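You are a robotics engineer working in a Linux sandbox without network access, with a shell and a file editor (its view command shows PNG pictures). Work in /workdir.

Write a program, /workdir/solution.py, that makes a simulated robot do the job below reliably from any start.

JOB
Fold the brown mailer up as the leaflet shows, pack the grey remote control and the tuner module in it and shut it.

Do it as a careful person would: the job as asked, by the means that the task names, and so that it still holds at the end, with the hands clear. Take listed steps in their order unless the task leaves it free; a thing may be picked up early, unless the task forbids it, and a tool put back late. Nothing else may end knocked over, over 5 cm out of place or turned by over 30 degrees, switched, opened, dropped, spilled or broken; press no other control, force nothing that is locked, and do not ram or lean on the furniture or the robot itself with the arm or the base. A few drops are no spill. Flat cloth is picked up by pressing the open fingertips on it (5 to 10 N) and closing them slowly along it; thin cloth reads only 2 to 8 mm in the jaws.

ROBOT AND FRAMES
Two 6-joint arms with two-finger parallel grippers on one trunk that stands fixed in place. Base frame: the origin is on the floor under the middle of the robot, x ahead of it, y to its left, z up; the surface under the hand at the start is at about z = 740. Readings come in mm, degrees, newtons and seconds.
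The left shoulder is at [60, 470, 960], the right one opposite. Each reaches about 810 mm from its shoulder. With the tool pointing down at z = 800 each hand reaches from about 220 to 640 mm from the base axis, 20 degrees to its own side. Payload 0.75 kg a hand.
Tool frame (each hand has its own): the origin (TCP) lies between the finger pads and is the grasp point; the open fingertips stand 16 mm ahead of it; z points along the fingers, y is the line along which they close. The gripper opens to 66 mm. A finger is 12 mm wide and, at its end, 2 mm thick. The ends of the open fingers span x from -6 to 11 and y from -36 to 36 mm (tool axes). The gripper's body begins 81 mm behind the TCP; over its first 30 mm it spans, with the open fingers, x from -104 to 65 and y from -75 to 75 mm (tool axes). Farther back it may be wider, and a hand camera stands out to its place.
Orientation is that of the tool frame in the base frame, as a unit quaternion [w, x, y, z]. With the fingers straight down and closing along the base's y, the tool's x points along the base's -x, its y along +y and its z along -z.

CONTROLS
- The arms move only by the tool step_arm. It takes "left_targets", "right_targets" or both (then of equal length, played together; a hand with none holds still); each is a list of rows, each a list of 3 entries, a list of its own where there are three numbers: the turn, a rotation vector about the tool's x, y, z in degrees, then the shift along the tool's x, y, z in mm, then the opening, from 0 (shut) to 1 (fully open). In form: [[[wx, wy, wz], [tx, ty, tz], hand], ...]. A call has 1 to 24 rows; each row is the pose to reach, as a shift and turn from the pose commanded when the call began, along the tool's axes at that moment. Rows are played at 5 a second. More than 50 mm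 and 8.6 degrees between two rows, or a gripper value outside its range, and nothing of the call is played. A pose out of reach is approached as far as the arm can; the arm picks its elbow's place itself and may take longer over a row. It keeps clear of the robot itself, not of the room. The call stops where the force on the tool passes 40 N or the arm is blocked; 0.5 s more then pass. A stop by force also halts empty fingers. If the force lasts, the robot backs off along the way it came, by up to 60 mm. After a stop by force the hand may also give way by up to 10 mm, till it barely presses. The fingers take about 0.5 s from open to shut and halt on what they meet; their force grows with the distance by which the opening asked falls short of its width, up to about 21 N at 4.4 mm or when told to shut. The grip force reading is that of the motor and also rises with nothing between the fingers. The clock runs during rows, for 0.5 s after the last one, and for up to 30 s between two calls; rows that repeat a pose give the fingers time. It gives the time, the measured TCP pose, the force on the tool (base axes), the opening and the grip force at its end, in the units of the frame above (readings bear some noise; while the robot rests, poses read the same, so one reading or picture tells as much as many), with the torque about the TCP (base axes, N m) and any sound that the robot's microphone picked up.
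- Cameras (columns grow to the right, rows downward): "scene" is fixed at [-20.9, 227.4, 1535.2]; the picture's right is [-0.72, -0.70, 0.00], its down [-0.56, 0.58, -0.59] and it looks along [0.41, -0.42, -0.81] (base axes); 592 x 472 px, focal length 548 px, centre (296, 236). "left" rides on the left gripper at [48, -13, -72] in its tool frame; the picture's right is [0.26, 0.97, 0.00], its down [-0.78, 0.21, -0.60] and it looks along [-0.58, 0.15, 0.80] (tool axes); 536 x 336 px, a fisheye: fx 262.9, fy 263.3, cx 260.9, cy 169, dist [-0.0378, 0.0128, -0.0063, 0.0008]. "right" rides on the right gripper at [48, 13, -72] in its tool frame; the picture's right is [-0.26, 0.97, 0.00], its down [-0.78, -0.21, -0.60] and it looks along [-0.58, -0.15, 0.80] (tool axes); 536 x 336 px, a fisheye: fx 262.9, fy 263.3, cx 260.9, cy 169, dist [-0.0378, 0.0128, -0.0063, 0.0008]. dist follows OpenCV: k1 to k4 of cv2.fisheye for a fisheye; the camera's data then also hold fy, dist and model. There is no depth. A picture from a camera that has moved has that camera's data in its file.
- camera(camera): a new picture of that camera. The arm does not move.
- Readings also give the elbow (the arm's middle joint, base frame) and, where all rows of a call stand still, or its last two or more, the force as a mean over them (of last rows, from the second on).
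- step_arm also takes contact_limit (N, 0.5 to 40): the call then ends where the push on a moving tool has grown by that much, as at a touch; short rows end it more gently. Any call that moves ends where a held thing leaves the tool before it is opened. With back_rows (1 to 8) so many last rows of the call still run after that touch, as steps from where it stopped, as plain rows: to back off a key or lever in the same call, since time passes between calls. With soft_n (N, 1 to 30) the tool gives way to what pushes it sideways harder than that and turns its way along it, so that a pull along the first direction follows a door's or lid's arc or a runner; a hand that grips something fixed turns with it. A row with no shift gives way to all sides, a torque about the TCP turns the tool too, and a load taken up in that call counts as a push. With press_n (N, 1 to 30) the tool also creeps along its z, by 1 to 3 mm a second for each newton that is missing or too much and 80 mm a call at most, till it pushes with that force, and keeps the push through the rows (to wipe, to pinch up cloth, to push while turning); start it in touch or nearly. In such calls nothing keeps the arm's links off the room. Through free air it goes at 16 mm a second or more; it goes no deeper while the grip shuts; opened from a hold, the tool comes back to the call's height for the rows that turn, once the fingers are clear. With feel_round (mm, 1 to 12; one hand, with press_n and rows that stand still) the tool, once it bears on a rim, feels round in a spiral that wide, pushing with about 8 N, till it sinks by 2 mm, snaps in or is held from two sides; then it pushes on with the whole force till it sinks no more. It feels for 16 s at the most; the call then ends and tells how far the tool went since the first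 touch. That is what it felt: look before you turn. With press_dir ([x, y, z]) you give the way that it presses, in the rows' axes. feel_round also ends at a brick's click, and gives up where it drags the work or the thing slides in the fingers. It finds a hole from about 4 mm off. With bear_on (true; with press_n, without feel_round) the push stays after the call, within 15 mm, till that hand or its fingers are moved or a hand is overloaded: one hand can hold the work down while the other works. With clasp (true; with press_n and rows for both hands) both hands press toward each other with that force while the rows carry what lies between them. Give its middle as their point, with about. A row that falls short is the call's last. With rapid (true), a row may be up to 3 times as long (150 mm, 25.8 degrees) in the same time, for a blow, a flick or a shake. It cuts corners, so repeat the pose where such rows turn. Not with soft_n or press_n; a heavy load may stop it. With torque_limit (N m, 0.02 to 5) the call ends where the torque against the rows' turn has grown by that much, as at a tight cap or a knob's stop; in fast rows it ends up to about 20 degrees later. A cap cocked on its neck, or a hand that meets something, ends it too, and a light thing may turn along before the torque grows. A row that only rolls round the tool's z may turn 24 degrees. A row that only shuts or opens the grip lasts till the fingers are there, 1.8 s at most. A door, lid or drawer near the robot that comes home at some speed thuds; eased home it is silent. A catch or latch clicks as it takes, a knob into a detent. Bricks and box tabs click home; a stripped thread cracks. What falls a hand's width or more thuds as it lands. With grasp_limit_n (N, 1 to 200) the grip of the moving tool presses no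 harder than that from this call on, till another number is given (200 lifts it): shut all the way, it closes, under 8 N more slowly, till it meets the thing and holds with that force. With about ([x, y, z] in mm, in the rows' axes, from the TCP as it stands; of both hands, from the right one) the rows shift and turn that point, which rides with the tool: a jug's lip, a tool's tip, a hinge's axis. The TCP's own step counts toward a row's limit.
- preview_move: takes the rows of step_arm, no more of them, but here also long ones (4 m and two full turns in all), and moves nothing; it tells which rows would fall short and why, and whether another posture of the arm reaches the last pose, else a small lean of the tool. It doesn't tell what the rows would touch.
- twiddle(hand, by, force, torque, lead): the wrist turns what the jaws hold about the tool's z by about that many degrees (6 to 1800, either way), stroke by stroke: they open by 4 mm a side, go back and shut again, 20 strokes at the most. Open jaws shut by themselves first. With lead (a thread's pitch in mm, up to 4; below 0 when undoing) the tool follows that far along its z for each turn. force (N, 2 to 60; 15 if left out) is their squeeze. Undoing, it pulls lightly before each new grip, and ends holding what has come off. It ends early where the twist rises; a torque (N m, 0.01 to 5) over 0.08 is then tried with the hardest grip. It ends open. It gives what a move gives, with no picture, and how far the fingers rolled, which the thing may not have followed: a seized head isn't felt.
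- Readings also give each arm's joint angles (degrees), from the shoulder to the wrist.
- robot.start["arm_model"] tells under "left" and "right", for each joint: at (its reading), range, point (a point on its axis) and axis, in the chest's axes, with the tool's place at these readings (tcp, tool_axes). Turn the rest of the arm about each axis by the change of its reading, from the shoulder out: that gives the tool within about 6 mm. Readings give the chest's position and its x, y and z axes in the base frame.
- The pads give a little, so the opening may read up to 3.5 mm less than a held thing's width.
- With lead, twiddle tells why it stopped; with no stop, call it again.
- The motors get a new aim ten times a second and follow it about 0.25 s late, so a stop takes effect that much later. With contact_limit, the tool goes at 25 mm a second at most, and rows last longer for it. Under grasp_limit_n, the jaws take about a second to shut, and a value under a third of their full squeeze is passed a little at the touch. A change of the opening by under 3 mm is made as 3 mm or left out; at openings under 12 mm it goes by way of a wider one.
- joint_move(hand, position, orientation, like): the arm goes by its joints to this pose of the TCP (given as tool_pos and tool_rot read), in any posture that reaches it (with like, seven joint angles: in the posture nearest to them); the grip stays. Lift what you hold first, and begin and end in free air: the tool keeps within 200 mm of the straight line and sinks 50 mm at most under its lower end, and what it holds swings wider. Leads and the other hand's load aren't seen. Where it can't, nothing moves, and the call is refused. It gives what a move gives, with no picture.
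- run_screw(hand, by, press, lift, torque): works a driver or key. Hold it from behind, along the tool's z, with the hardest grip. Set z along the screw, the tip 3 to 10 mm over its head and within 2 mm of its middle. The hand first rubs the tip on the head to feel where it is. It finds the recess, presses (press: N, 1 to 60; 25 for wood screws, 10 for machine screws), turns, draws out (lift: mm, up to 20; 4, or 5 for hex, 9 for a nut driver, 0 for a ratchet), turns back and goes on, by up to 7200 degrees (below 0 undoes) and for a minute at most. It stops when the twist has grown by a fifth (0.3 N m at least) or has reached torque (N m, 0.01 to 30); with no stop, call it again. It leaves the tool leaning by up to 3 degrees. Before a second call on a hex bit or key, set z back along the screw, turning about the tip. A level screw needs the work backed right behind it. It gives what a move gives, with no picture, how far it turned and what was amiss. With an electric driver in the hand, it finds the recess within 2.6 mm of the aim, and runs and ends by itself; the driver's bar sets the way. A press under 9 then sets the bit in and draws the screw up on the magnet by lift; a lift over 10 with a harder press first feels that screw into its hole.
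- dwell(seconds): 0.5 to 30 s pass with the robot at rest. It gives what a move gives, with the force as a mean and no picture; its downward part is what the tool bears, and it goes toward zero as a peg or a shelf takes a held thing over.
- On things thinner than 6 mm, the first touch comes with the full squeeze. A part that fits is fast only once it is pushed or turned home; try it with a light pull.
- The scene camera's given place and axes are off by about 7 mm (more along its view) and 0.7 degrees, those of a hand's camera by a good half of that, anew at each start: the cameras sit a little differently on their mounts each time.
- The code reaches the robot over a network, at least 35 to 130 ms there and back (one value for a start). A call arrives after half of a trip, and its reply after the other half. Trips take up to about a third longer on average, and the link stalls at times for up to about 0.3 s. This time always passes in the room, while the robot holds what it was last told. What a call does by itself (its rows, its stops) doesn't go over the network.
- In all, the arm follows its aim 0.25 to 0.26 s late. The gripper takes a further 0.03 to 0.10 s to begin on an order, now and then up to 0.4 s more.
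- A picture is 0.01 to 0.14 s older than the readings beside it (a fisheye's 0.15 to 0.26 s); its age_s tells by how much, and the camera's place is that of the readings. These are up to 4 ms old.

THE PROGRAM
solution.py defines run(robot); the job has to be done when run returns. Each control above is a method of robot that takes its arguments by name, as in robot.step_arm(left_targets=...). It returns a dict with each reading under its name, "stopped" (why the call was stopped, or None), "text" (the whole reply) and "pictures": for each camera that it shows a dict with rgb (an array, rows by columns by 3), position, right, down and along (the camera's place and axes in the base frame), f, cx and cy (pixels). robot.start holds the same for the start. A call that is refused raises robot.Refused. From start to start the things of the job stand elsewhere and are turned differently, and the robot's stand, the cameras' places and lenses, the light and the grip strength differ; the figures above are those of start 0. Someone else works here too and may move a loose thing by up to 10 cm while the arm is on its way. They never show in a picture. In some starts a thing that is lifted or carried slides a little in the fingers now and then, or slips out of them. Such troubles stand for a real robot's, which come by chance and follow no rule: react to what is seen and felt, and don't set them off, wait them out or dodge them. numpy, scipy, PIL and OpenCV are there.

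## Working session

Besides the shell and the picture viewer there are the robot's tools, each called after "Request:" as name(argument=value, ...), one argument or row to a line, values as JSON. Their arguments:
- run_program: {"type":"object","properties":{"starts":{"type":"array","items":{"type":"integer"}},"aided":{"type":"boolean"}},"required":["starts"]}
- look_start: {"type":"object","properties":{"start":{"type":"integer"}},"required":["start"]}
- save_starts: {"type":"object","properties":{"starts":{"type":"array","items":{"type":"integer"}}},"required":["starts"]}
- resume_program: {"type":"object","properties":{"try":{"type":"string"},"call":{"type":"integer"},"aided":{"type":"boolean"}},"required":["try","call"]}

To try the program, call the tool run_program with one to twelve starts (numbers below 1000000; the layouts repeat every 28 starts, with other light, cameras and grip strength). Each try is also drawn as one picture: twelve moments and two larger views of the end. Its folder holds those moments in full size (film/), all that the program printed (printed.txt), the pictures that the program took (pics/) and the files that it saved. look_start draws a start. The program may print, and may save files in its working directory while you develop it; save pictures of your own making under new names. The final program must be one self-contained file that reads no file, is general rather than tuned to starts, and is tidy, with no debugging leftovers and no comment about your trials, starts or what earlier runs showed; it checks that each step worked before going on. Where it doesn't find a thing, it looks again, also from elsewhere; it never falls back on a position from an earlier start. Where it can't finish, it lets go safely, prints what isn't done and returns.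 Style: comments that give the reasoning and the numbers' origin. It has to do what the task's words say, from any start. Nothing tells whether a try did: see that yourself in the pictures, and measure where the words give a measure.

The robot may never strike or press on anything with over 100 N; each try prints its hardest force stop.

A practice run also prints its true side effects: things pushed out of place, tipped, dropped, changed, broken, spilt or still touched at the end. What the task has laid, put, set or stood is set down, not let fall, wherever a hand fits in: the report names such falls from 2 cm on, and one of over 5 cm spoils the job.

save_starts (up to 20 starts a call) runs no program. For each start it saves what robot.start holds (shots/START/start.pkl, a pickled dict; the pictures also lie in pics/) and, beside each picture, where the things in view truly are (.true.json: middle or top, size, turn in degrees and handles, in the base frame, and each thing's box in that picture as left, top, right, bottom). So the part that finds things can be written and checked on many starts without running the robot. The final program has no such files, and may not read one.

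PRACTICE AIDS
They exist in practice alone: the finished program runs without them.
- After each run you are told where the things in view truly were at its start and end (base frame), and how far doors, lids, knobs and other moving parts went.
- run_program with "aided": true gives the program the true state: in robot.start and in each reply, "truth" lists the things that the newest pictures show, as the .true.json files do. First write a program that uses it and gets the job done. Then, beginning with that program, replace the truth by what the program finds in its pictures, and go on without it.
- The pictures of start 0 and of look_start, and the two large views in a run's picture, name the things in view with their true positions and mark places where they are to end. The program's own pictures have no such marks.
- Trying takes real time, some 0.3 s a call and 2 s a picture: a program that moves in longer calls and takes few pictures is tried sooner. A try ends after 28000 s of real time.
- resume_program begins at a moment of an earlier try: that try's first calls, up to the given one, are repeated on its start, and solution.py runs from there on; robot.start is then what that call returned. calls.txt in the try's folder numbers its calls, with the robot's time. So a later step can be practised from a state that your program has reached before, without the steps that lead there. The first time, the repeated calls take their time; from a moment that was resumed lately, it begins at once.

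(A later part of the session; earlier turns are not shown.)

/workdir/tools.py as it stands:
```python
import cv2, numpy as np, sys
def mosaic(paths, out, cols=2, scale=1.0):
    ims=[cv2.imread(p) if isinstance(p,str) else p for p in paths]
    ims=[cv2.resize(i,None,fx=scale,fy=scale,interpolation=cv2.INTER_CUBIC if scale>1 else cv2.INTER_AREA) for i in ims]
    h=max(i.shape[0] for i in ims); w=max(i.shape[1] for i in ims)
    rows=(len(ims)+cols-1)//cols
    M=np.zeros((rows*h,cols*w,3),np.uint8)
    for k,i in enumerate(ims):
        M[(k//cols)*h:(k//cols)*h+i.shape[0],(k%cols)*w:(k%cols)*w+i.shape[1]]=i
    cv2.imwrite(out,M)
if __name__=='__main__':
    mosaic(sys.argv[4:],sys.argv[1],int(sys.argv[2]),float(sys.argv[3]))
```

```bash
cd /workdir; for s in 52 48; do echo == $s; sed -n '/MARK pack_remote/,$p' runs/101_start$s/say.txt | head -100 | grep -E "crease_tuck|SURVEY|MARK|tuck_in|TROUBLE|STOP|HEARD" | cut -c1-170; done
```

```text
== 52
#379 MARK pack_remote t 813.1 real 333 
#381 SURVEY hold_front:2 l True n211 s0.89 e0.26 B [372.  -9.   2.] off [ 6.   2.  -0.1] lfear=83/90
#388 SURVEY crease_lid:4 r True n247 s0.83 e0.28 B [360.   1.  -0.] off [6.4 2.9 0.5] lfear=83/90 rfear=84/90 rbear=83/90
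#390 . crease_tuck:10 r [ 58.9 171.7 204.6] e [-1  2 -3] F [ 2 -1  2] w 39.6 o 2  B[353  -2  -1]
#391 . crease_tuck:11 r [ 59.7  52.6 206. ] e [ 0  0 -1] F [-6  3  3] w 39.6 o 3 
#392 . crease_tuck:12 r [ 60.9  52.7 206.2] e [ 1  0 -1] F [-1  2  2] w 2.0 o 3 
#394 . crease_tuck:13 r [ 28.   50.9 191.8] e [-2 -2  0] F [-1 -1  0] w 2.0 o 4 lid=2 tuck=54 B[354   0   0]
#395 . crease_tuck:14 r [ 32.3  54.3 192.1] e [2 1 0] F [-1  1 -3] w 26.1 o 3 tuck=52
#396 . crease_tuck:15 r [ 31.9 170.6 190.1] e [ 2  1 -2] F [ 5 -2 -5] w 26.1 o 4 
#409 SURVEY crease_lid:11 l True n178 s0.84 e0.19 B [359.   3.   0.] off [6.9 2.6 0.2] tuck=35/52 lfear=83/90 rfear=84/90 rbear=83/90 rwin=92/92
#410 MARK crease_right t 894.4 real 366 
#412 SURVEY hold_front:2 r True n177 s0.92 e0.28 B [358.   2.  -0.] off [ 6.3  2.2 -0.1] back=98/90 tuck=27/52 lfear=83/90 rfear=84/90 rbear=81/90
#419 SURVEY crease_lid:4 l True n157 s0.59 e0.25 B [358.   3.  -0.] off [ 6.3  2.7 -0.1] tuck=32/52 lfear=83/90 rfear=84/90 rbear=81/90
#432 SURVEY crease_lid:11 r True n187 s0.91 e0.25 B [359.  -1.  -1.] off [5.5 3.2 0.5] back=98/90 tuck=30/52 lfear=83/90 lwin=92/92 rfear=82/90 rbear=81/90
#433 MARK crease_left t 950.3 real 387 
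#435 SURVEY shut_lid:5 l True n268 s0.83 e0.18 B [359.  -1.  -0.] off [6.4 3.2 1. ] tuck=33/52 lfear=82/90 rfear=82/90 rbear=81/90
#437 . tuck_in:31 l [ 42.9  99.1 235.5] e [-3 -1  0] F [-6  5 -1] w 0.0 o 4 
#438 . tuck_in:33 l [ 35.6   1.2 216.3] e [-2  1  2] F [-6 10 -2] w 0.0 o 3 
#439 . tuck_in:33 l [ 32.2  -0.5 209.9] e [-1  0  4] F [ 5 -7  2] w 0.0 o 4 
#440 . tuck_in:35 l [  1.6   1.8 177.3] e [ 1  2 -1] F [  7 -12   2] w 0.0 o 4 back=91 lid=12 tuck=67
#441 . tuck_in:35 l [-12.    0.3 157.6] e [7 5 0] F [ 5 -8  2] w 0.0 o 3 lid=19 tuck=88
#442 . tuck_in:37 r [ 64.3 138.1 187.7] e [2 1 0] F [-7  2  1] w 0.0 o 9 
#443 . tuck_in:38 r [ 62.6  -6.1 120.2] e [ 0 -3  2] F [-8  7  1] w 0.0 o 8 tuck=86
#444 . tuck_in:39 r [ 44.3  -1.8 108.2] e [ 1  1 -3] F [10 -5 -4] w 0.0 o 6  B[352  -5  -1]
#445 . tuck_in:42 l [-29.6  -2.5 144.3] e [5 3 2] F [ 2 -8  4] w 0.0 o 11 lid=29
#445 . tuck_in:42 r [ 37.7  -3.  104.1] e [-2  0 -5] F [ 9 -6 -4] w 0.0 o 8 
#446 . tuck_in:42 l [-39.2  -3.2 128.5] e [3 0 4] F [ 1 -6  4] w 0.0 o 10 lid=38 tuck=93
#446 . tuck_in:42 r [ 31.4  -4.7 101.9] e [-5 -2 -5] F [ 8 -7 -3] w 0.0 o 6 
#447 . tuck_in:42 l [-43.   -1.7 115.5] e [1 0 3] F [-2 -3  4] w 0.0 o 11 lid=45 B[357  -5   0]
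#447 . tuck_in:42 r [ 28.   -5.2 100.9] e [-7 -3 -5] F [ 9 -8 -1] w 0.0 o 5 
#448 . tuck_in:42 l [-40.8  -0.4 104.8] e [4 1 3] F [-3 -1  5] w 0.0 o 4 lid=52 tuck=91 B[366  -4  -1]
#448 . tuck_in:42 r [ 27.6  -5.4 100.6] e [-6 -3 -3] F [ 4 -2 -2] w 0.0 o 5 
#449 . tuck_in:42 l [-43.3  -0.2  97.3] e [4 1 3] F [-3 -2  4] w 0.0 o 3 lid=56 tuck=89
#449 . tuck_in:42 r [25.4 -4.7 97.8] e [-5 -3 -2] F [ 2  0 -2] w 0.0 o 5 
#450 . tuck_in:42 l [-45.2  -0.2  90. ] e [4 1 3] F [-4  3  3] w 0.0 o 5 lid=60 tuck=86 B[368  -4   0]
#450 . tuck_in:42 r [22.5 -4.7 95.1] e [-5 -3 -1] F [ 4 -3  1] w 0.0 o 5 
#451 . tuck_in:42 l [-47.   -0.3  85. ] e [4 1 3] F [-3 -1  3] w 0.0 o 8 lid=64 tuck=84
#451 . tuck_in:42 r [20.6 -4.4 91.9] e [-4 -3  0] F [ 6 -5  2] w 0.0 o 4 
#452 . tuck_in:42 l [-48.8  -0.4  77.6] e [4 1 3] F [-4 -1  3] w 0.0 o 4 lid=70 tuck=80
#452 . tuck_in:42 r [17.2 -3.2 86.3] e [-4 -1 -2] F [0 2 3] w 0.0 o 5 
#453 . tuck_in:42 l [-50.3  -0.1  73.6] e [6 1 4] F [-3 -1  3] w 0.0 o 5 lid=73 tuck=73
#453 . tuck_in:42 r [15.5 -2.7 82.3] e [-5 -1 -3] F [1 0 5] w 0.0 o 3 
#454 . tuck_in:42 l [-51.4   0.2  67.7] e [8 1 4] F [-2 -3  2] w 0.0 o 5 lid=77 tuck=66
#454 . tuck_in:42 r [14.3 -2.6 77.7] e [-5 -1 -4] F [ 2 -2  5] w 0.0 o 3 
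#455 . tuck_in:44 l [-97.8  -0.3  61.8] e [-2  1 -3] F [ 2 -8 -5] w 0.0 o 8 lid=86 tuck=46
#455 . tuck_in:44 r [11.8 -1.9 68.2] e [-5  0 -5] F [-2  3  8] w 0.0 o 9 
#456 . tuck_in:46 r [12.1 -2.9 68.1] e [ 1 -1  1] F [1 0 4] w 0.0 o 9 tuck=39
#457 . tuck_in:47 l [-98.1   0.1 151.8] e [-2  2 -3] F [ 1 -1 -4] w 0.0 o 4 lid=51 B[365  -5   0]
#457 . tuck_in:47 r [ 11.8  -3.3 152.7] e [ 0 -2 -5] F [ 3 -2 -3] w 0.0 o 4 
#458 . tuck_in:48 l [-34.1 332.4 246.1] e [-3  1  3] F [ 6 -3  0] w 65.7 o 6 
#458 . tuck_in:48 r [-34.2 330.2 244. ] e [-3  0  1] F [ 6 -4  0] w 65.7 o 6 
#460 SURVEY check_lid:3 r True n230 s1.00 e0.16 B [372.  -2.   0.] off [6.7 2.8 0.2] front=83/90 lid=50/51 tuck=60/40 lfear=82/90 rfear=81/90 rbear=84/90
#460 TROUBLE ['shut_lid:1840', 'check_lid:1828'] Trouble('the lid did not stay shut')
== 48
#445 MARK pack_remote t 920.7 real 381 
#447 SURVEY hold_front:2 l True n214 s0.88 e0.18 B [369.  -9.   3.] off [-0.4  1.1  0.5] lfear=82/90
#454 SURVEY crease_lid:4 r True n221 s0.75 e0.27 B [363.  -0.  -0.] off [ 0.   1.7 -0.3] front=85/90 lfear=82/90 rbear=83/90
#456 . crease_tuck:10 r [ 60.5 171.2 206.9] e [0 1 0] F [2 0 3] w 40.0 o 8  B[363  -1   0]
#457 . crease_tuck:11 r [ 58.8  52.  207.3] e [-2 -1  0] F [-6  5  3] w 40.0 o 7 
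#458 . crease_tuck:12 r [ 60.1  51.6 206.8] e [-1 -1  0] F [-4  3  2] w 2.0 o 8 
#460 . crease_tuck:13 r [ 28.   50.3 192.3] e [-3 -3  0] F [-2 -2  1] w 2.0 o 3 lid=2 tuck=54 B[364   1   0]
#461 . crease_tuck:14 r [ 32.2  52.8 191.9] e [1 0 0] F [ 0  1 -3] w 26.0 o 4 tuck=52
#462 . crease_tuck:15 r [ 32.2 171.  191.4] e [ 1  1 -1] F [ 6 -2 -5] w 26.0 o 4 
#475 SURVEY crease_lid:11 l True n201 s0.92 e0.22 B [363.   4.   0.] off [-1.   1.3  0.4] tuck=51/52 lfear=82/90 rbear=83/90 rwin=92/94
#476 MARK crease_right t 1003.4 real 413 
#478 SURVEY hold_front:2 r True n182 s0.90 e0.28 B [363.   3.   0.] off [-1.1  0.3  0.3] lfear=82/90 rbear=83/90
#485 SURVEY crease_lid:4 l True n179 s0.67 e0.18 B [357. -31.   1.] off [-1.2  0.9  0.2] lfear=83/90 rbear=83/90
#498 SURVEY crease_lid:11 r True n169 s0.88 e0.21 B [360. -38.  -1.] off [-0.3  0.4  0.4] lfear=83/90 lwin=92/93 rbear=82/90
#499 MARK crease_left t 1062.5 real 436 
#501 SURVEY shut_lid:5 l True n229 s0.79 e0.15 B [360. -37.  -0.] off [-0.3  1.4  0.8] lfear=82/90 rbear=82/90
#503 . tuck_in:31 l [ 44.9  98.6 236.3] e [ 0 -2  1] F [-6  8 -2] w 0.0 o 5 
#504 . tuck_in:33 l [ 37.9   0.2 216.1] e [1 0 2] F [-7 15 -4] w 0.0 o 5 
#505 . tuck_in:33 l [ 33.1   0.1 201. ] e [ 2  0 -5] F [ 10 -17   3] w 0.0 o 3 
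#506 . tuck_in:35 l [  3.2   1.  182.2] e [ 4  1 -2] F [  8 -16   2] w 0.0 o 3 back=91 lid=10 tuck=68
#507 . tuck_in:35 l [-12.2  -0.2 159.1] e [10  4 -1] F [  7 -13   3] w 0.0 o 4 lid=18 tuck=89
#508 . tuck_in:37 r [ 62.6 138.2 187.6] e [-1  1  0] F [-7  2  0] w 0.0 o 11 
#509 . tuck_in:38 r [ 60.9  -4.3 118.7] e [-2 -1  1] F [-7  5  2] w 0.0 o 9 
#510 . tuck_in:39 r [ 46.5  -1.9 109. ] e [ 2  1 -2] F [ 9 -6 -3] w 0.0 o 10 tuck=86 B[359 -40   0]
#511 . tuck_in:42 l [-30.   -2.1 144.3] e [7 2 1] F [  2 -10   3] w 0.0 o 11 lid=29 tuck=90
#511 . tuck_in:42 r [ 38.2  -3.1 106.5] e [-1  0 -2] F [10 -4 -3] w 0.0 o 10 
#512 . tuck_in:42 l [-39.8  -2.7 128. ] e [5 0 2] F [  3 -11   2] w 0.0 o 11 lid=38 tuck=96
#512 . tuck_in:42 r [ 31.2  -4.3 103.6] e [-5 -2 -3] F [ 9 -5 -4] w 0.0 o 11 
#513 . tuck_in:42 l [-42.4  -2.7 119.1] e [ 4 -1  5] F [-1 -7  3] w 0.0 o 10 lid=43 tuck=99 B[361 -41   0]
#513 . tuck_in:42 r [ 28.9  -3.5 101.8] e [-5 -1 -3] F [ 9 -6 -3] w 0.0 o 7 
#514 . tuck_in:42 l [-42.7  -1.4 105.4] e [ 4 -2  4] F [-2 -2  6] w 0.0 o 9 lid=50 B[368 -39   0]
#514 . tuck_in:42 r [ 26.6  -4.1 100.3] e [-5 -2 -2] F [ 8 -6 -1] w 0.0 o 6 
#515 . tuck_in:42 l [-44.3  -0.9  98.3] e [ 4 -2  5] F [-3 -3  5] w 0.0 o 3 lid=54 B[370 -39   0]
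#515 . tuck_in:42 r [25.2 -3.1 97.6] e [-3 -1 -2] F [ 2 -1 -2] w 0.0 o 6 
#516 . tuck_in:42 l [-44.   -0.2  92. ] e [ 6 -1  6] F [-2 -2  5] w 0.0 o 9 lid=60 tuck=97
#516 . tuck_in:42 r [21.4 -2.7 94.2] e [-4 -1 -1] F [ 8 -5  0] w 0.0 o 6 
#517 . tuck_in:42 l [-45.5   0.5  83.4] e [ 7 -1  4] F [-3  0  4] w 0.0 o 2 lid=67 tuck=84 B[377 -39   0]
#517 . tuck_in:42 r [17.8 -2.4 90. ] e [-5 -1 -2] F [2 0 1] w 0.0 o 5 
#518 . tuck_in:42 l [-45.9   0.5  79.3] e [9 0 6] F [-2 -3  3] w 0.0 o 3 lid=70 tuck=82
#518 . tuck_in:42 r [16.1 -2.6 87.8] e [-6 -1 -2] F [0 0 3] w 0.0 o 4 
#519 . tuck_in:42 l [-49.2   0.7  72.4] e [11  1  5] F [-2 -2  3] w 0.0 o 6 lid=74 tuck=72 B[379 -38   0]
#519 . tuck_in:42 r [14.8 -2.3 82.6] e [-5 -1 -3] F [ 3 -3  5] w 0.0 o 4 
#520 . tuck_in:42 l [-50.9   0.5  67.7] e [13  1  6] F [-1 -3  3] w 0.0 o 5 lid=77 tuck=68
#520 . tuck_in:42 r [12.8 -1.4 79.7] e [-6  0 -3] F [ 3 -3  4] w 0.0 o 4 
#521 . tuck_in:44 l [-100.5   -0.3   58.7] e [ 1  1 -4] F [  3 -11  -5] w 0.0 o 7 lid=86 tuck=51
#521 . tuck_in:44 r [10.4 -0.7 68.8] e [-6  1 -4] F [ 1 -1  7] w 0.0 o 12 
#522 . tuck_in:46 r [10.7 -1.1 67.8] e [0 1 0] F [0 2 4] w 0.0 o 10 tuck=40
#523 . tuck_in:47 l [-100.7   -0.6  148.8] e [ 0  0 -4] F [ 1  0 -5] w 0.0 o 3 lid=51 tuck=42 B[376 -38   0]
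#523 . tuck_in:47 r [ 11.   -1.8 154.7] e [ 0  0 -3] F [-1 -1 -4] w 0.0 o 5 
#524 . tuck_in:48 l [-30.1 367.  243.6] e [3 0 0] F [ 7 -3  1] w 65.7 o 7 
#524 . tuck_in:48 r [-28.6 293.8 243.6] e [2 0 0] F [ 6 -4  1] w 65.9 o 7 
#526 SURVEY check_lid:3 r True n242 s0.99 e0.15 B [376. -37.  -0.] off [-0.5  1.  -0.4] front=82/91 lid=51/51 tuck=60/42 lfear=82/90
#526 TROUBLE ['shut_lid:1840', 'check_lid:1828'] Trouble('the lid did not stay shut')
```

```bash
cd /workdir; cat src/d_arms.py
```

```text
# ---------------------------------------------------------------------------------------- arms

# The links after each of the six moving joints, from the robot's arm model, and the joints' ranges
# (the wrist is kept on one side of straight, so that it never has to flip).
LINKS = vec((0, 0, 0), (59.4, 0, 299.9), (0, 0, 300), (0, 0, 0), (0, 0, 0), (0, 0, 199.8))
JOINT_MIN, JOINT_MAX = vec(-175, -104, 2, -175, 6, -175), vec(175, 70, 178, 175, 126, 175)
# Identified for these arms: degrees by which friction makes a joint trail its command, degrees by
# which it hangs under it for each N m of the arm's weight, and N m per degree with which it pulls.
JOINT_LAG = vec(.2, .6, .42, .2, .23, .2)
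JOINT_SAG = vec(0, .13, .145, .6, .35, 0)
JOINT_STIFFNESS = vec(.75, 4.7, 4, .19, .7, .19)
# Likely sizes of the errors in the readings: joint zeros, the shoulder's place and tilt, the
# camera's place and tilt on the hand, and each joint's sag in degrees per N m.
ERROR_SIZES = vec(.7, .7, .7, 3, 3, 3, 8, 8, 8, .6, .6, .6, 3, 3, 6, .4, .4, .4, .01, .1, .15, .6, .4, .01)
OPEN = 66.0
TIP = vec(2, 0, 16.5)           # where the shut fingertips meet, in the tool's axes
# Corners of a finger up to its widest part; y is counted outward from its pad.
FINGER = vec(*[(x, y, z) for xs, ys, z in (((-3, 8), (0, 2), 16.5), ((-17, 19), (4, 20), -20),
                                           ((-25, 26), (6, 25), -42)) for x in xs for y in ys])

# What a hand is to do: its true pose, its opening (0 to 1) and the force that it is to exert.
Row = namedtuple('Row', 'pose grip force', defaults=(np.zeros(3),))
# A row as the motors get it: the joint angles, their lead over friction, and the pose to command.
Order = namedtuple('Order', 'row joints lead command')


def joint_margin(q):
    return -180.0 if q is None else float(min((q - JOINT_MIN).min(), (JOINT_MAX - q).min()))


class Arm:
    """One arm: its kinematics, the errors of its readings, and its last order."""

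    def __init__(self, name, sign, reply):
        self.name, self.sign = name, sign
        self.mirror = np.diag((1.0, sign, 1.0))
        self.shoulder = vec(60, 470 * sign, 960)
        self.axes = [-sign * Z_AXIS, Y_AXIS, Y_AXIS, -sign * Z_AXIS, Y_AXIS, -sign * Z_AXIS]
        camera_axes = vec((.256 * sign, -.775, -.577), (.967, .206 * sign, .153 * sign), (0, -.597, .802))
        self.mount = pose((48, -12.8 * sign, -71.7), Rotation.from_matrix(camera_axes).as_matrix())
        self.errors = np.zeros(len(ERROR_SIZES))
        self.load = None        # the name of the good in the hand
        self.read(reply)
        self.stand(self.width / OPEN)

    def read(self, reply):
        self.joints = np.delete(reply[f'{self.name}_joint angles'], 2)      # the third is fixed
        turn = Rotation.from_quat(np.roll(reply[f'{self.name}_tool_rot'], -1))
        self.reading = pose(reply[f'{self.name}_tool_pos'], turn.as_matrix())
        self.width = reply[f'{self.name}_grip_width']

    def stand(self, grip):
        """At the start and after a stop, the robot's command is only roughly known: it is near the reading."""
        self.order = Order(Row(self.tool(), min(grip, 1.0)), self.joints, np.zeros(6), self.reading)
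        self.command_known = False

    @property
    def row(self):
        return self.order.row

    def chain(self, q):
        """The tool's pose at these joint angles, and a point on and the way of each joint's axis."""
        p, R, points, axes = self.shoulder, np.eye(3), [], []
        for angle, axis, link in zip(q, self.axes, LINKS):
            points.append(p)
            axes.append(R @ axis)
            R = R @ rot(axis, angle)
            p = p + R @ link
        return pose(p, R), np.array(points), np.array(axes)

    def solve(self, T):
        """Joint angles for a pose as it would read, or None if it is too far away."""
        wrist = T[:3, 3] - T[:3, :3] @ LINKS[5] - self.shoulder
        upper, fore, offset = norm(LINKS[1]), norm(LINKS[2]), np.arctan2(LINKS[1][0], LINKS[1][2])
        c = (wrist @ wrist - upper ** 2 - fore ** 2) / (2 * upper * fore)
        if abs(c) > 1:
            return None
        bend = np.arccos(c)
        lift = np.arctan2(norm(wrist[:2]), wrist[2]) - np.arctan2(fore * np.sin(bend), upper + fore * c)
        swing = np.arctan2(wrist[1], wrist[0])
        M = (rot(Z_AXIS, np.degrees(swing)) @ rot(Y_AXIS, np.degrees(lift + bend))).T @ T[:3, :3]
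        return np.degrees([-self.sign * swing, lift - offset, bend + offset,
                           -self.sign * np.arctan2(M[1, 2], M[0, 2]), np.arccos(M[2, 2].clip(-1, 1)),
                           -self.sign * np.arctan2(M[2, 1], -M[2, 0])])

    def weights(self, q):
        """N m that the upper arm, forearm and hand (0.8, 0.75 and 0.9 kg) put on each joint."""
        T, points, axes = self.chain(q)
        masses = ((1, .8, (points[1] + points[2]) / 2), (2, .75, .55 * points[2] + .45 * points[3]),
                  (4, .9, points[3] + 90 * T[:3, 2]))
        return sum(kg * 9.81e-3 * np.cross(middle - points, axes)[:, 2] * (np.arange(6) <= last)
                   for last, kg, middle in masses)

    def true_pose(self, q, errors, weights):
        """Where the tool is when the joints read q."""
        shoulder = pose(self.shoulder) @ from_six(errors[6:12]) @ pose(-self.shoulder)
        return shoulder @ self.chain(q + errors[:6] + weights * errors[18:])[0]

    def pose_at(self, q):
        return self.true_pose(q, self.errors, self.weights(q))

    def tool(self):
        """Where the tool is now. The pose reading is finer than the joint readings."""
        q = self.solve(self.reading)
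        return self.pose_at(self.joints if q is None else q)

    def joints_for(self, T):
        """Joint readings at which the tool truly has pose T, or None."""
        guess = T
        for _ in range(3):
            q = self.solve(guess)
            if q is None:
                return None
            guess = guess @ inv(self.pose_at(q)) @ T
        return self.solve(guess)

    def margin(self, T):
        """Degrees left to the nearest joint limit at pose T; negative if it is out of reach."""
        return joint_margin(self.joints_for(T))

    def next_order(self, last, row):
        """The order that brings the tool from the last one to a row.

        The joints are springs, so the command has to lie beyond the wanted pose: by their friction
        in the way they last moved, and by as much as they give under the wanted force and the weight.
        """
        q = self.joints_for(row.pose)
        if joint_margin(q) < 1 or abs(q - last.joints).max() > 100:
            raise Trouble(f'the {self.name} hand cannot reach {row.pose[:3, 3].round()}')
        lead = np.clip(last.lead + 4 * (q - last.joints), -JOINT_LAG, JOINT_LAG)
        T, points, axes = self.chain(q)
        give = np.cross(axes, apply(T, TIP) - points) @ row.force / 1000 / JOINT_STIFFNESS
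        return Order(row, q, lead, self.chain(q + lead + give - JOINT_SAG * self.weights(q))[0])

    def line(self, rows, mm=30, deg=6):
        """Rows in straight lines through the given ones, at most mm and deg apart."""
        path, start = [], self.row.pose
        for row in rows:
            distance, angle = gap(start, row.pose)
            n = int(max(distance / mm, angle / deg)) + 1
            path += [row._replace(pose=blend(start, row.pose, k / n)) for k in range(1, n + 1)]
            start = row.pose
        return path

    def swing(self, row):
        """Rows to a far pose with all joints turning evenly, which keeps them within their ranges."""
        start, end = self.order.joints, self.joints_for(row.pose)
        if joint_margin(end) < 1:
            raise Trouble(f'the {self.name} hand cannot reach {row.pose[:3, 3].round()}')
        shares = np.linspace(0, 1, int(abs(end - start).max() / 3) + 2)
        poses = [self.pose_at(start + s * (end - start)) for s in shares]
        steps = np.cumsum([0] + [max(gap(a, b) / vec(30, 6)) + 1e-6 for a, b in zip(poses, poses[1:])])
        shares = np.interp(np.linspace(0, steps[-1], int(steps[-1]) + 2)[1:], steps, shares)
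        return [row._replace(pose=self.pose_at(start + s * (end - start))) for s in shares]


class Rig:
    """Moves both arms and takes pictures."""

    def __init__(self, robot):
        self.robot = robot
        self.arms = self.left, self.right = Arm('left', 1, robot.start), Arm('right', -1, robot.start)
        self.movers, self.clicks = [], 0

    def other(self, arm):
        return self.right if arm is self.left else self.left

    @staticmethod
    def orders_for(paths):
        """Orders for paths played together, with rows put in between where a step is too long."""
        orders = {arm: [arm.order] for arm in paths}
        for i in range(max(map(len, paths.values()))):
            moves = {arm: (orders[arm][-1], arm.next_order(orders[arm][-1], path[min(i, len(path) - 1)]))
                     for arm, path in paths.items()}
            # The robot takes up to 50 mm and 8.6 degrees a row.
            n = 1 + int(max(max(*gap(a.command, b.command) / vec(42, 7.8), abs(b.joints - a.joints).max() / 14)
                            for a, b in moves.values()))
            for arm, (a, b) in moves.items():
                for share in np.arange(1, n) / n:
                    row = Row(blend(a.row.pose, b.row.pose, share), b.row.grip,
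                              a.row.force + share * (b.row.force - a.row.force))
                    orders[arm].append(arm.next_order(orders[arm][-1], row))
                orders[arm].append(arm.next_order(orders[arm][-1], b.row) if n > 1 else b)
        return {arm: path[1:] for arm, path in orders.items()}

    def play(self, paths, **options):
        """Play rows for one hand or both. Nothing moves unless all of them are within reach."""
        orders, stops = self.orders_for(paths), 0
        self.movers = list(paths)
        while all(orders.values()):
            targets = {}
            for arm, path in orders.items():
                steps = [to_six(inv(arm.order.command) @ order.command).tolist() for order in path[:24]]
                targets[f'{arm.name}_targets'] = [[s[3:], s[:3], float(o.row.grip)] for s, o in zip(steps, path)]
            reply = self.robot.step_arm(**targets, **options)
            self.clicks += str(reply.get('heard')).count('click')
            for arm in self.arms:
                arm.read(reply)
            if reply['stopped']:
                stops += 1
                orders = self.after_stop(reply['stopped'], orders, stops)
                continue
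            for arm, path in orders.items():
                arm.order, orders[arm] = path[:24][-1], path[24:]
            if any('out of reach' in key for key in reply):
                for arm in orders:
                    arm.stand(arm.row.grip)
                raise Trouble('the robot would not go all the way')

    def after_stop(self, why, orders, stops):
        """Orders for the rest of a move that was cut short, if it is safe to go on.

        That is so when card has slid out of the jaws, or when the other hand, which only holds the
        mailer down, felt a jolt. Any stop ends that hand's push, so the push is taken up again.
        """
        row, hand = re.search(r'row (\d+)', why), re.search(r'\((left|right) hand', why)
        done = int(row[1]) if row else 1
        holders = [arm for arm in self.arms if arm not in orders]
        harmless = stops < 4 and ('left the tool' in why or hand and hand[1] in [arm.name for arm in holders])
        slipped = 'left the tool' in why and any(arm.load for arm in orders)
        orders = {arm: path[min(done, len(path)) - 1:] for arm, path in orders.items()}
        wanted = {**{arm: arm.order for arm in holders}, **{arm: path[0] for arm, path in orders.items()}}
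        for arm, order in wanted.items():
            arm.stand(order.row.grip)
        for arm in wanted if harmless and not slipped else holders:
            self.pin_command(arm, wanted[arm])
        if slipped or not harmless:
            raise (Slipped if slipped else Trouble)(why)
        return self.orders_for({arm: [order.row for order in path] for arm, path in orders.items()})

    def pin_command(self, arm, order):
        """step_arm only takes steps from a command that it does not tell; joint_move sets it outright."""
        if arm.command_known:
            return
        turn = np.roll(Rotation.from_matrix(order.command[:3, :3]).as_quat(), 1)
        try:
            reply = self.robot.joint_move(hand=arm.name, position=order.command[:3, 3].tolist(),
                                          orientation=turn.tolist(), like=np.insert(arm.joints, 2, 0).tolist())
        except self.robot.Refused:
            return      # the next far move tries again
        for each in self.arms:
            each.read(reply)
            if reply['stopped']:
                each.stand(each.row.grip)
        if not reply['stopped']:
            arm.order, arm.command_known = order, True

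    def trace(self, arm, rows, **options):
        self.play({arm: list(rows)}, **options)

    def go(self, arm, *rows, mm=30, deg=6, wait=0, **options):
        """Straight lines through rows, then wait so many rows for the arm or the fingers."""
        self.trace(arm, arm.line(rows, mm, deg) + [rows[-1]] * wait, **options)

    def travel(self, arm, row, wait=0):
        """A far move through free air."""
        self.trace(arm, arm.swing(row) + [row] * wait)
        self.pin_command(arm, arm.order)

    def grip(self, arm, opening, **options):
        """Move only the fingers; three rows give them their half second."""
        self.trace(arm, [arm.row._replace(grip=opening)] * 3, **options)

    def press(self, arm, *forces):
        """Push down with these forces, one a row."""
        self.trace(arm, [arm.row._replace(force=-force * Z_AXIS) for force in forces])

    def rise(self, arm, height, **options):
        self.go(arm, Row(pose(height * Z_AXIS) @ arm.row.pose, arm.row.grip), **options)

    def back_out(self, arm):
        """Let go and get clear from wherever a move ended: back along the tapered fingers, then up."""
        grip = min((arm.width + 16) / OPEN, 1.0)
        self.trace(arm, [Row(arm.tool(), grip)] * 3, grasp_limit_n=200)
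        for way in (-arm.row.pose[:3, 2], Z_AXIS):
            rows = []
            for distance in range(12, 85, 12):
                T = pose(distance * way) @ arm.row.pose
                if T[2, 3] > TABLE + 250 or arm.margin(T) < 3:
                    break
                rows.append(Row(T, grip))
            if rows:
                self.trace(arm, rows)

    def park(self, *arms):
        """Open hands, pointing down, high up and 330 mm to their own side."""
        self.play({arm: arm.swing(Row(pose((330, 330 * arm.sign, 1000), aim(-20 * arm.sign, 90)), 1.0))
                   for arm in arms})
        for arm in arms:
            self.pin_command(arm, arm.order)

    def look(self, arm=None):
        """A view from a hand's camera, or from the scene camera."""
        name = arm.name if arm else 'scene'
        picture = self.robot.camera(camera=name)['pictures'][name]
        if not arm:
            return View(picture, stated_pose(picture))
        arm.reading = stated_pose(picture) @ inv(arm.mount)
        mount = arm.mount @ from_six(arm.errors[12:18])
        fingers = [apply(inv(mount), (FINGER + (0, arm.width / 2, 0)) * (1, side, 1)) for side in (1, -1)]
        return View(picture, arm.tool() @ mount, fingers)
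```

```bash
cd /workdir; for s in 36 56 46 57; do echo == $s; sed -n '/MARK crease_left/,$p' runs/101_start$s/say.txt | grep -E "SURVEY shut|tuck_in:(35|39|42|44)|TROUBLE|STOP|HEARD" | head -20| cut -c1-130 | sed 's/ w 0.0 o [0-9]*//; s/tuck_in://'; done
```

```text
== 36
#480 SURVEY shut_lid:5 l True n250 s0.93 e0.20 B [359. -35.   0.] off [-2.8  0.4  0.4] front=85/90 lfear=82/90 rfear=82/90
#485 . 35 l [  2.    1.1 181.6] e [ 3  0 -3] F [  8 -14   1] lid=9 tuck=69
#486 . 35 l [-11.    0.5 160.5] e [10  4  0] F [  7 -12   3] lid=16 tuck=88
#489 . 39 r [ 46.2  -1.9 107.6] e [ 2  1 -4] F [11 -5 -3] tuck=86 B[360 -36   1]
#490 . 42 l [-30.2  -3.3 145.4] e [6 1 2] F [ 4 -9  3] lid=26 tuck=92 B[358 -38   1]
#490 . 42 r [ 37.9  -2.7 105.5] e [-1  0 -3] F [11 -5 -3] 
#491 . 42 l [-41.6  -3.2 128. ] e [ 3 -1  3] F [  1 -10   2] lid=36 tuck=99
#491 . 42 r [ 31.5  -3.2 101.4] e [-4 -1 -6] F [ 6 -4 -4] 
#492 . 42 l [-41.   -1.4 115.6] e [ 4 -1  3] F [-1 -6  4] lid=42 tuck=105 B[363 -36   1]
#492 . 42 r [ 29.7  -3.8 101.4] e [-5 -1 -4] F [ 9 -6 -2] 
#493 . 42 l [-43.1  -1.7 106.8] e [ 3 -2  4] F [-3 -1  5] lid=46 tuck=109
#493 . 42 r [28.1 -2.6 98.5] e [-4  0 -4] F [ 7 -3 -2] 
#494 . 42 l [-42.1   0.1  98.4] e [ 5 -1  4] F [-4  0  4] tuck=115
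#494 . 42 r [28.5 -3.7 99.4] e [-1 -2  0] F [3 0 0] 
#495 . 42 l [-45.    0.5  90.5] e [ 5 -1  4] F [-3 -1  4] lid=54
#495 . 42 r [24.2 -2.2 93.4] e [-1  0 -1] F [10 -7  2] 
#496 . 42 l [-46.9   0.1  84.2] e [ 5 -1  4] F [-3 -2  3] lid=59 tuck=117
#496 . 42 r [21.3 -1.7 89.9] e [-1  0 -1] F [ 6 -3  2] 
#497 . 42 l [-48.   -0.1  78.6] e [6 0 4] F [-3 -1  3] lid=62
#497 . 42 r [19.8 -1.7 87.4] e [0 0 0] F [ 3 -1  4] 
== 56
#462 SURVEY shut_lid:5 l True n251 s0.84 e0.17 B [359. -38.   0.] off [-3.8  0.6  0.5] tuck=40/52 lfear=84/90 rfear=84/90 rbear=84
#467 . 35 l [  2.6   0.1 182.5] e [ 4  1 -2] F [  7 -14   2] back=91 lid=9 tuck=67
#468 . 35 l [-12.9  -0.3 160.7] e [9 4 1] F [  6 -12   3] lid=16 tuck=88
#471 . 39 r [ 46.7  -1.3 109. ] e [ 3  2 -2] F [12 -6 -4] tuck=86 B[361 -40   1]
#472 . 42 l [-30.5  -2.6 143.9] e [5 2 1] F [  3 -11   2] lid=25 tuck=93
#472 . 42 r [ 39.2   0.1 105.8] e [ 1  3 -3] F [10 -5 -3] 
#473 . 42 l [-39.1  -2.7 127.1] e [4 0 2] F [ 1 -8  0] lid=34 tuck=101
#473 . 42 r [ 32.7  -0.2 102.8] e [-2  2 -4] F [ 9 -5 -3] 
#474 . 42 l [-42.2  -2.9 116.2] e [ 3 -2  2] F [ 0 -9  2] lid=39 tuck=107
#474 . 42 r [ 28.5  -2.5 101.2] e [-4  0 -3] F [10 -6 -3] 
#475 . 42 l [-42.7   0.1 105.7] e [3 0 3] F [-2 -1  3] lid=45 tuck=110 B[364 -39   0]
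#475 . 42 r [26.6 -2.3 99.7] e [-3  0 -2] F [ 9 -6 -1] 
#476 . 42 l [-41.9  -0.1  98.5] e [6 0 3] F [-3 -2  4] tuck=115
#476 . 42 r [26.6 -1.1 98.8] e [-1  1  0] F [ 4 -1 -1] 
#477 . 42 l [-44.8   0.4  90.3] e [6 1 3] F [-3 -1  3] lid=52
#477 . 42 r [21.7 -2.6 95.2] e [-2 -1  1] F [ 8 -6  2] 
#478 . 42 l [-46.6  -0.4  85. ] e [6 0 3] F [-4  0  3] lid=57
#478 . 42 r [18.7 -2.2 91.7] e [-2  0  1] F [ 5 -2  2] 
#479 . 42 l [-47.9  -0.3  79.4] e [7 0 4] F [-3 -2  3] lid=60
#479 . 42 r [16.8 -2.1 89.1] e [-2  0  2] F [3 0 5] 
== 46
#457 SURVEY shut_lid:5 l True n238 s0.87 e0.19 B [359. -37.   0.] off [3.3 1.  1. ] lfear=84/90 rfear=82/90 rbear=82/90
#462 . 35 l [  2.1   1.2 181.7] e [ 2  1 -3] F [  8 -14   1] back=91 lid=10 tuck=67
#463 . 35 l [-11.1   0.7 159.6] e [ 9  5 -1] F [  6 -11   2] lid=17 tuck=88
#466 . 39 r [ 45.6  -1.2 108.4] e [ 1  2 -3] F [11 -6 -3] tuck=85 B[353 -40   0]
#467 . 42 l [-30.2  -2.4 145.2] e [5 2 1] F [ 3 -8  3] lid=27 tuck=90
#467 . 42 r [ 38.1  -2.5 106. ] e [-1  0 -3] F [ 9 -5 -3] 
#468 . 42 l [-41.1  -3.1 128.3] e [2 0 2] F [ 1 -9  2] lid=36 tuck=97
#468 . 42 r [ 31.   -3.2 102.4] e [-5 -1 -5] F [ 9 -6 -4] 
#469 . 42 l [-41.6  -1.8 115.3] e [ 3 -1  2] F [-2 -4  1] lid=43 tuck=103 B[357 -40  -1]
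#469 . 42 r [ 28.8  -3.7 101.4] e [-6 -1 -4] F [ 7 -4 -2] 
#470 . 42 l [-42.3  -1.2 107.8] e [ 3 -1  5] F [-3 -1  6] lid=47 tuck=106
#470 . 42 r [27.1 -3.7 99.6] e [-5 -2 -3] F [ 8 -6 -1] 
#471 . 42 l [-42.9  -0.   98.1] e [4 0 4] F [-4 -1  3] tuck=110 B[360 -39  -1]
#471 . 42 r [26.6 -2.7 98.5] e [-3 -1 -1] F [ 3  0 -2] 
#472 . 42 l [-44.7   0.3  91.6] e [4 0 5] F [-3 -1  3] lid=53
#472 . 42 r [23.9 -2.5 96. ] e [-2 -1  1] F [ 8 -5  1] 
#473 . 42 l [-47.   -0.3  83.3] e [5 0 3] F [-5  0  4] lid=59
#473 . 42 r [20.1 -2.4 91.2] e [-2 -1  1] F [ 7 -4  3] 
#474 . 42 l [-48.6  -0.2  77.2] e [5 0 3] F [-4  0  2] lid=65
#474 . 42 r [17.4 -2.  86.1] e [-3  0 -1] F [2 1 6] 
== 57
#459 SURVEY shut_lid:5 l True n212 s0.79 e0.15 B [363.   0.   0.] off [ 2.7 -4.9  0.2] lfear=84/90 rfear=83/90 rtop=93/88
#464 . 35 l [  2.7   1.8 182.2] e [ 3  1 -2] F [  6 -12   2] lid=9 tuck=69
#465 . 35 l [-14.7  -1.6 159.1] e [ 6  3 -1] F [  5 -10   2] lid=16 tuck=90
#468 . 39 r [ 45.9  -2.1 108.3] e [ 2  1 -3] F [11 -7 -4] tuck=88 B[359   5   0]
#469 . 42 l [-30.8  -3.2 144.7] e [3 0 1] F [ 2 -9  2] lid=25 tuck=93
#469 . 42 r [ 39.3  -1.8 105.3] e [ 0  1 -4] F [10 -6 -3] 
#470 . 42 l [-38.6  -2.9 130.9] e [ 3 -2  5] F [ 0 -6  3] lid=32 tuck=99
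#470 . 42 r [ 34.   -2.4 102.9] e [-2  0 -4] F [11 -6 -3] 
#471 . 42 l [-41.5  -2.2 116.5] e [ 2 -3  4] F [-3 -2  6] lid=39 tuck=109
#471 . 42 r [ 29.3  -2.1 100.4] e [-4  0 -4] F [10 -7 -2] 
#472 . 42 l [-42.5   1.1 102.6] e [2 0 2] F [-1 -2  4] lid=41 tuck=114 B[361   6   0]
#472 . 42 r [ 28.8  -1.6 100.3] e [-2  0 -2] F [ 4 -1 -1] 
#473 . 42 l [-40.9   0.8  97.9] e [5 0 3] F [-1 -2  4] lid=43 tuck=119
#473 . 42 r [27.2 -2.1 99.7] e [0 0 2] F [ 2  1 -1] 
#474 . 42 l [-44.3   1.2  90.1] e [5 1 2] F [-2 -2  2] lid=50
#474 . 42 r [22.8 -3.  95.7] e [ 0 -1  2] F [ 6 -4  3] 
#475 . 42 l [-46.9  -0.9  84.3] e [5 0 2] F [-2 -2  2] lid=57
#475 . 42 r [18.7 -2.9 90.6] e [-1 -1  2] F [ 9 -5  4] 
#476 . 42 l [-48.8   0.3  78. ] e [5 1 2] F [-2 -2  3] lid=62
#476 . 42 r [16.2 -2.6 87. ] e [-2 -1  1] F [ 6 -3  5] 
```

```bash
cd /workdir; cat lidsim.py | head -80; cat sv.py | head -30
```

```text
import numpy as np
np.set_printoptions(precision=1,suppress=True,linewidth=200)
H=np.array([56.4,62.6]); L=109.6; T=54.8
def dirs(a): return np.stack([-np.sin(a),np.cos(a)],-1),np.stack([-np.cos(a),-np.sin(a)],-1)
def place(lam,tau,r,name):
    d,n=dirs(np.radians(lam))
    if name=='A': return H+r*d,n
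    e,m=dirs(np.radians(lam+tau)); return H+L*d+r*e,m
C=np.array([[5.5,.3],[.3,1.8]]); K=np.linalg.inv(C)
def sim(path,N=150,seed=0,M_=1,steps=2500,lam0=0,tau0=53,sx=2.5,sz=3.5,show=False):
    """path rows: A cmd xy, B cmd xy (with feed-forward already in)"""
    g=np.random.default_rng(seed); n0=N; N*=M_; rn=lambda s,*sh:np.concatenate([np.clip(g.normal(size=(n0,*sh)),-2.2,2.2)*s*(np.arange(n0)>0).reshape(n0,*[1]*len(sh))]*M_)
    k=2.3*(1+rn(.15))*57.3; mf=.45+rn(.04); mt=.4+rn(.04); W=1.1+rn(.15); e=[rn(np.array([sx,sz]),2) for _ in 'AB']
    xb=np.zeros(N); xa=xb.copy(); ang=[np.full(N,np.radians(lam0)),np.radians(tau0+rn(2))]; pl=[a.copy() for a in ang]
    P=[path[0][i]+e[i] for i in(0,1)]; anc=[np.zeros(N),np.zeros(N)]; cross=np.full(N,np.nan); tmax=np.zeros(N); off=np.zeros(N,bool); gapB=np.full(N,99.); FF=[0,0]; wa=np.zeros(N)
    cr=lambda a,b:a[:,0]*b[:,1]-a[:,1]*b[:,0]
    for a,b in zip(path,path[1:]):
        n_=steps//2
        for s in range(n_):
            cmd=a+(b-a)*min(1,(s+1)/n_*1.1); h=H+np.c_[xb,0*xb]; d,n=dirs(ang[0]); c=h+L*d; d2,n2=dirs(ang[0]+ang[1])
            Ft=np.zeros((N,2)); M=[-k*(ang[0]-pl[0]),-k*(ang[1]-pl[1])]; R=[]; NN=[]
            for i,(o,dd,nn,ln) in enumerate(((h,d,n,L),(c,d2,n2,T))):
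                v=P[i]-o; r=(v*dd).sum(1); pen=(v*nn).sum(1); on=(r>0)&(r<ln)&(pen<6); Nn=4*np.maximum(pen,0)*on
                anc[i]=np.clip(anc[i],r-mf*Nn/3,r+mf*Nn/3); F=Nn[:,None]*nn+(3*(r-anc[i]))[:,None]*dd
                Ft+=F; M[0]+=cr(P[i]-h,F); R.append(r); NN.append(Nn); FF[i]=(Nn[0],3*(r-anc[i])[0],F[0])
                if i: M[1]+=cr(v,F); off|=(r>ln)&(pen>0)&np.isnan(cross)
                P[i]=P[i]+.12*((cmd[i]+e[i]-P[i])@K-F)
            gapB=np.minimum(gapB,P[1][:,1]+np.maximum(P[1][:,0]-xb+55,0)*.6-66)
            tip=c+T*d2; low=tip[:,1]<63; cross=np.where(np.isnan(cross)&low,tip[:,0]-xb+53.6,cross)
            Nn=4*np.maximum(-53.6+xb-tip[:,0],0)*(low&(cross>0)); wa=np.clip(wa,tip[:,1]-.45*Nn/3,tip[:,1]+.45*Nn/3); F=np.c_[Nn,3*(wa-tip[:,1])]
            M[0]+=cr(tip-h,F); M[1]+=cr(tip-c,F)
            lim=mt*np.maximum(W-Ft[:,1],0)/3; xa=np.clip(xa,xb-lim,xb+lim); xb=xb+.08*(Ft[:,0]+3*(xa-xb))
            ang[0]=ang[0]+.08*M[0]/125**2; ang[1]=ang[1]+.08*M[1]/50**2
            for i in(0,1): pl[i]=np.maximum(pl[i],.58*(ang[i]-.2094))
            tmax=np.maximum(tmax,np.degrees(ang[1]))
        if show:
            q=lambda x:'%5.0f[%4.0f %4.0f]'%(x[0],*np.percentile(x,(3,97)))
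            print('lid',q(np.degrees(ang[0])),'tuck',q(np.degrees(ang[1])),'x',q(xb),'rB',q(R[1]),'rA',q(R[0]),'A %.1f %.1f B %.1f %.1f'%(*FF[0][:2],*FF[1][:2]))
    return dict(gap=gapB,cross=cross,tmax=tmax,xb=xb,off=off,lam=np.degrees(ang[0]))
def build(rows,sub=3):
    """rows: lid, tuck, rA, offA, NA, rB, offB, NB, tB"""
    rows=np.array(rows,float); out=[]
    for p in np.concatenate([rows[:1]]+[np.linspace(a,b,sub+1)[1:] for a,b in zip(rows,rows[1:])]):
        A,n=place(p[0],0,p[2],'A'); B,m=place(p[0],p[1],p[5],'B'); d,_=dirs(np.radians(p[0]+p[1]))
        out.append([A-p[3]*n+C@(p[4]*n),B-p[6]*m+C@(p[7]*m-p[8]*d)])
    return np.array(out)
def report(o):
    c=o['cross']; print('in %.2f'%np.mean(c>0),'cross',np.nanpercentile(c,(3,50,97)),'none',np.isnan(c).sum(),'tmax',np.percentile(o['tmax'],(3,50,97)),'xb',np.percentile(o['xb'],(3,50,97)),'lam',np.percentile(o['lam'],(3,50,97)),'off',o['off'].sum(),'gap',np.percentile(o['gap'],(3,50)))
if __name__=='__main__':
    rows=[(0,53,70,25,0,44,8,0,0),(0,53,70,25,0,44,0,0,0),(10,68,70,15,0,43,0,.8,.3),(20,85,65,0,0,42,0,1.7,.4),(32,98,60,0,1.5,41,0,2.3,.8),(45,110,55,0,3,39,0,2.9,1.1),(58,112,55,0,3.5,36,0,3.2,1.2),(70,110,55,0,4,22,0,3.2,1.2)]
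    report(sim(build(rows,1),show=True))
"""sv.py run[_start] calls... : sheet of logged views with overlays (yellow: estimate, red: truth)"""
import sys,glob,pickle,os
exec(''.join(open(f).read() for f in sorted(glob.glob('/workdir/src/[a-c]_*.py'))))
from tools import mosaic
np.set_printoptions(precision=1,suppress=True,linewidth=200)
def rd(r): 
    n,_,s=str(r).partition('_'); return sorted(glob.glob(f'/workdir/runs/{int(n):03d}_start{s or "*"}'))[0]
def load(r): return pickle.load(open(rd(r)+'/log.pkl','rb'))
def view(e):
    v=View(e['picture'],e['camera']); m=e['seen'].astype(np.float32)*v.seen; v.seen=m
    for k in('mat','card','grey','card_only','ground','green'): setattr(v,k,getattr(v,k)*m)
    return v
def draw(im,v,faces,col,k):
    for f in faces:
        if (apply(inv(v.camera),f)[:,2]>3).all(): cv2.polylines(im,[(((v.project(f)+.5)*k-.5)*16).astype(np.int32)],True,col,1,cv2.LINE_AA,4)
def image(e,mode='o',k=1):
    v=view(e); im=np.clip(e['picture']['rgb'][...,::-1].astype(float)**.8*3.2,0,255).astype(np.uint8)
    if 'c' in mode: im=(np.dstack([v.grey,v.mat+v.grey*.6,v.card])*255).clip(0,255).astype(np.uint8)
    im=cv2.resize(im,None,fx=k,fy=k,interpolation=cv2.INTER_CUBIC if k>1 else cv2.INTER_AREA)
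    if 't' in mode and e['tB'] is not None: draw(im,v,mailer_faces(e['tB'],e['tang'])[1::2],(0,0,255),k)
    if 'o' in mode and e['B'] is not None: draw(im,v,mailer_faces(e.get('fitB',e['B']),e.get('fit',e['angles']))[1::2],(0,255,255),k)
    cv2.putText(im,f"{e['n']}{e['cam'][0]}",(3,14),0,.5,(0,255,255),1); return im
if __name__=='__main__':
    ims=[]; mode=os.environ.get('M','o'); k=float(os.environ.get('K',1))
    for a in sys.argv[1:]:
        r,_,c=a.partition(':'); L=load(r); ims+=[image(e,mode,k) for e in L if not c or str(e['n']) in c.split(',')]
    mosaic(ims,'/workdir/v/a.png',int(os.environ.get('C',3)),1)
```

```bash
cd /workdir; last=""; for d in runs/*; do f=$d/solution.py; [ -f $f ] || continue; h=$(awk '/^def (tuck_in|shut_lid|close_lid)/{p=1} p&&/^def /&&!/^def (tuck_in|shut_lid|close_lid)/{p=0} p' $f | md5sum | cut -c1-6); n=$(grep -cE "tuck_in|shut_lid|close_lid" $d/say.txt 2>/dev/null); if [ "${n:-0}" -gt 0 ]; then echo "$d $h $n $(grep -oE ' (lid|tuck)=[0-9]+( |$)' $d/say.txt | tr -d '\n' | sed 's/lid=/L/g; s/tuck=/t/g; s/  / /g' | cut -c1-170)"; fi; done
```

```text
runs/078_start25 0c4c18 15  L8 t2 L1 t0 L2 t52 L0 L0 L2 L18 L31 L41 L60 L70 L76 L85 L87 t34 L62 L52
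runs/083_start25 0eb26b 19  t52 L4 t55 t53 L7 L2 
runs/084_start25 564c3f 29  t52 L12 L19 L38 L43 L46 L60 L79 L82 
runs/085_start25 bbcb86 29  L2 t52 L0 L12 L20 t83 L38 L45 L47 L56 L77 L91 
runs/095_start30 d82d8f 41  L9 t2 L1 t0 L0 t53 L0 L0 L10 L18 L37 L43 t122 L52 L54 L85 L82 L48 
runs/095_start38 d82d8f 29  L9 L1 t56 t53 L0 L11 L19 t87 L40 L46 L48 L58 L84 L91 
runs/096_start30 0100bf 40  t52 L9 L17 t86 L26 L34 L40 L46 L48 L54 L62 L70 L75 L86 L91 
runs/099_start43 0100bf 40  L9 L11 L1 L7 L9 L1 L0 L1 t52 L10 L17 L24 L33 L37 L40 L43 L53 L63 L66 L71 L88 L91 
runs/101_start36 0100bf 40  L9 L11 L1 L0 t53 L0 L0 L9 L16 t86 L26 L36 L42 L46 t115 L54 L59 L62 L68 L74 L88 L91 
runs/101_start46 0100bf 40  L9 L11 L1 t0 L1 t52 L0 L0 L10 L17 t85 L27 L36 L43 L47 t110 L53 L59 L65 L69 L75 L86 L91 
runs/101_start48 0100bf 157  L9 L11 t2 L1 t0 L2 t52 L0 L10 L18 t86 L29 L38 L43 L50 L54 L60 L67 L70 L74 L77 L86 t40 L51 L59 L61 L63 L65 L67 L70 L73 L75 L85 L87 L52 L62 t58 L64 L66 L70 L73 L76 L78 L86
runs/101_start52 0100bf 157  L9 L11 t2 L1 t0 L2 t52 L12 L19 t86 L29 L38 L45 L52 L56 L60 L64 L70 L73 L77 L86 t39 L51 t42 L59 t57 L61 t59 L64 L66 L68 L71 L76 L79 L85 t40 L52 L59 L62 L64 L66 L70 L72 L7
runs/101_start56 0100bf 40  L10 L1 L1 t53 L0 L0 L9 L16 t86 L25 L34 L39 L45 t115 L52 L57 L60 L67 L73 L87 L91 
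runs/101_start57 0100bf 40  L10 L1 L0 t53 L9 L16 t88 L25 L32 L39 L41 L43 L50 L57 L62 L68 L71 L86 L91 
```

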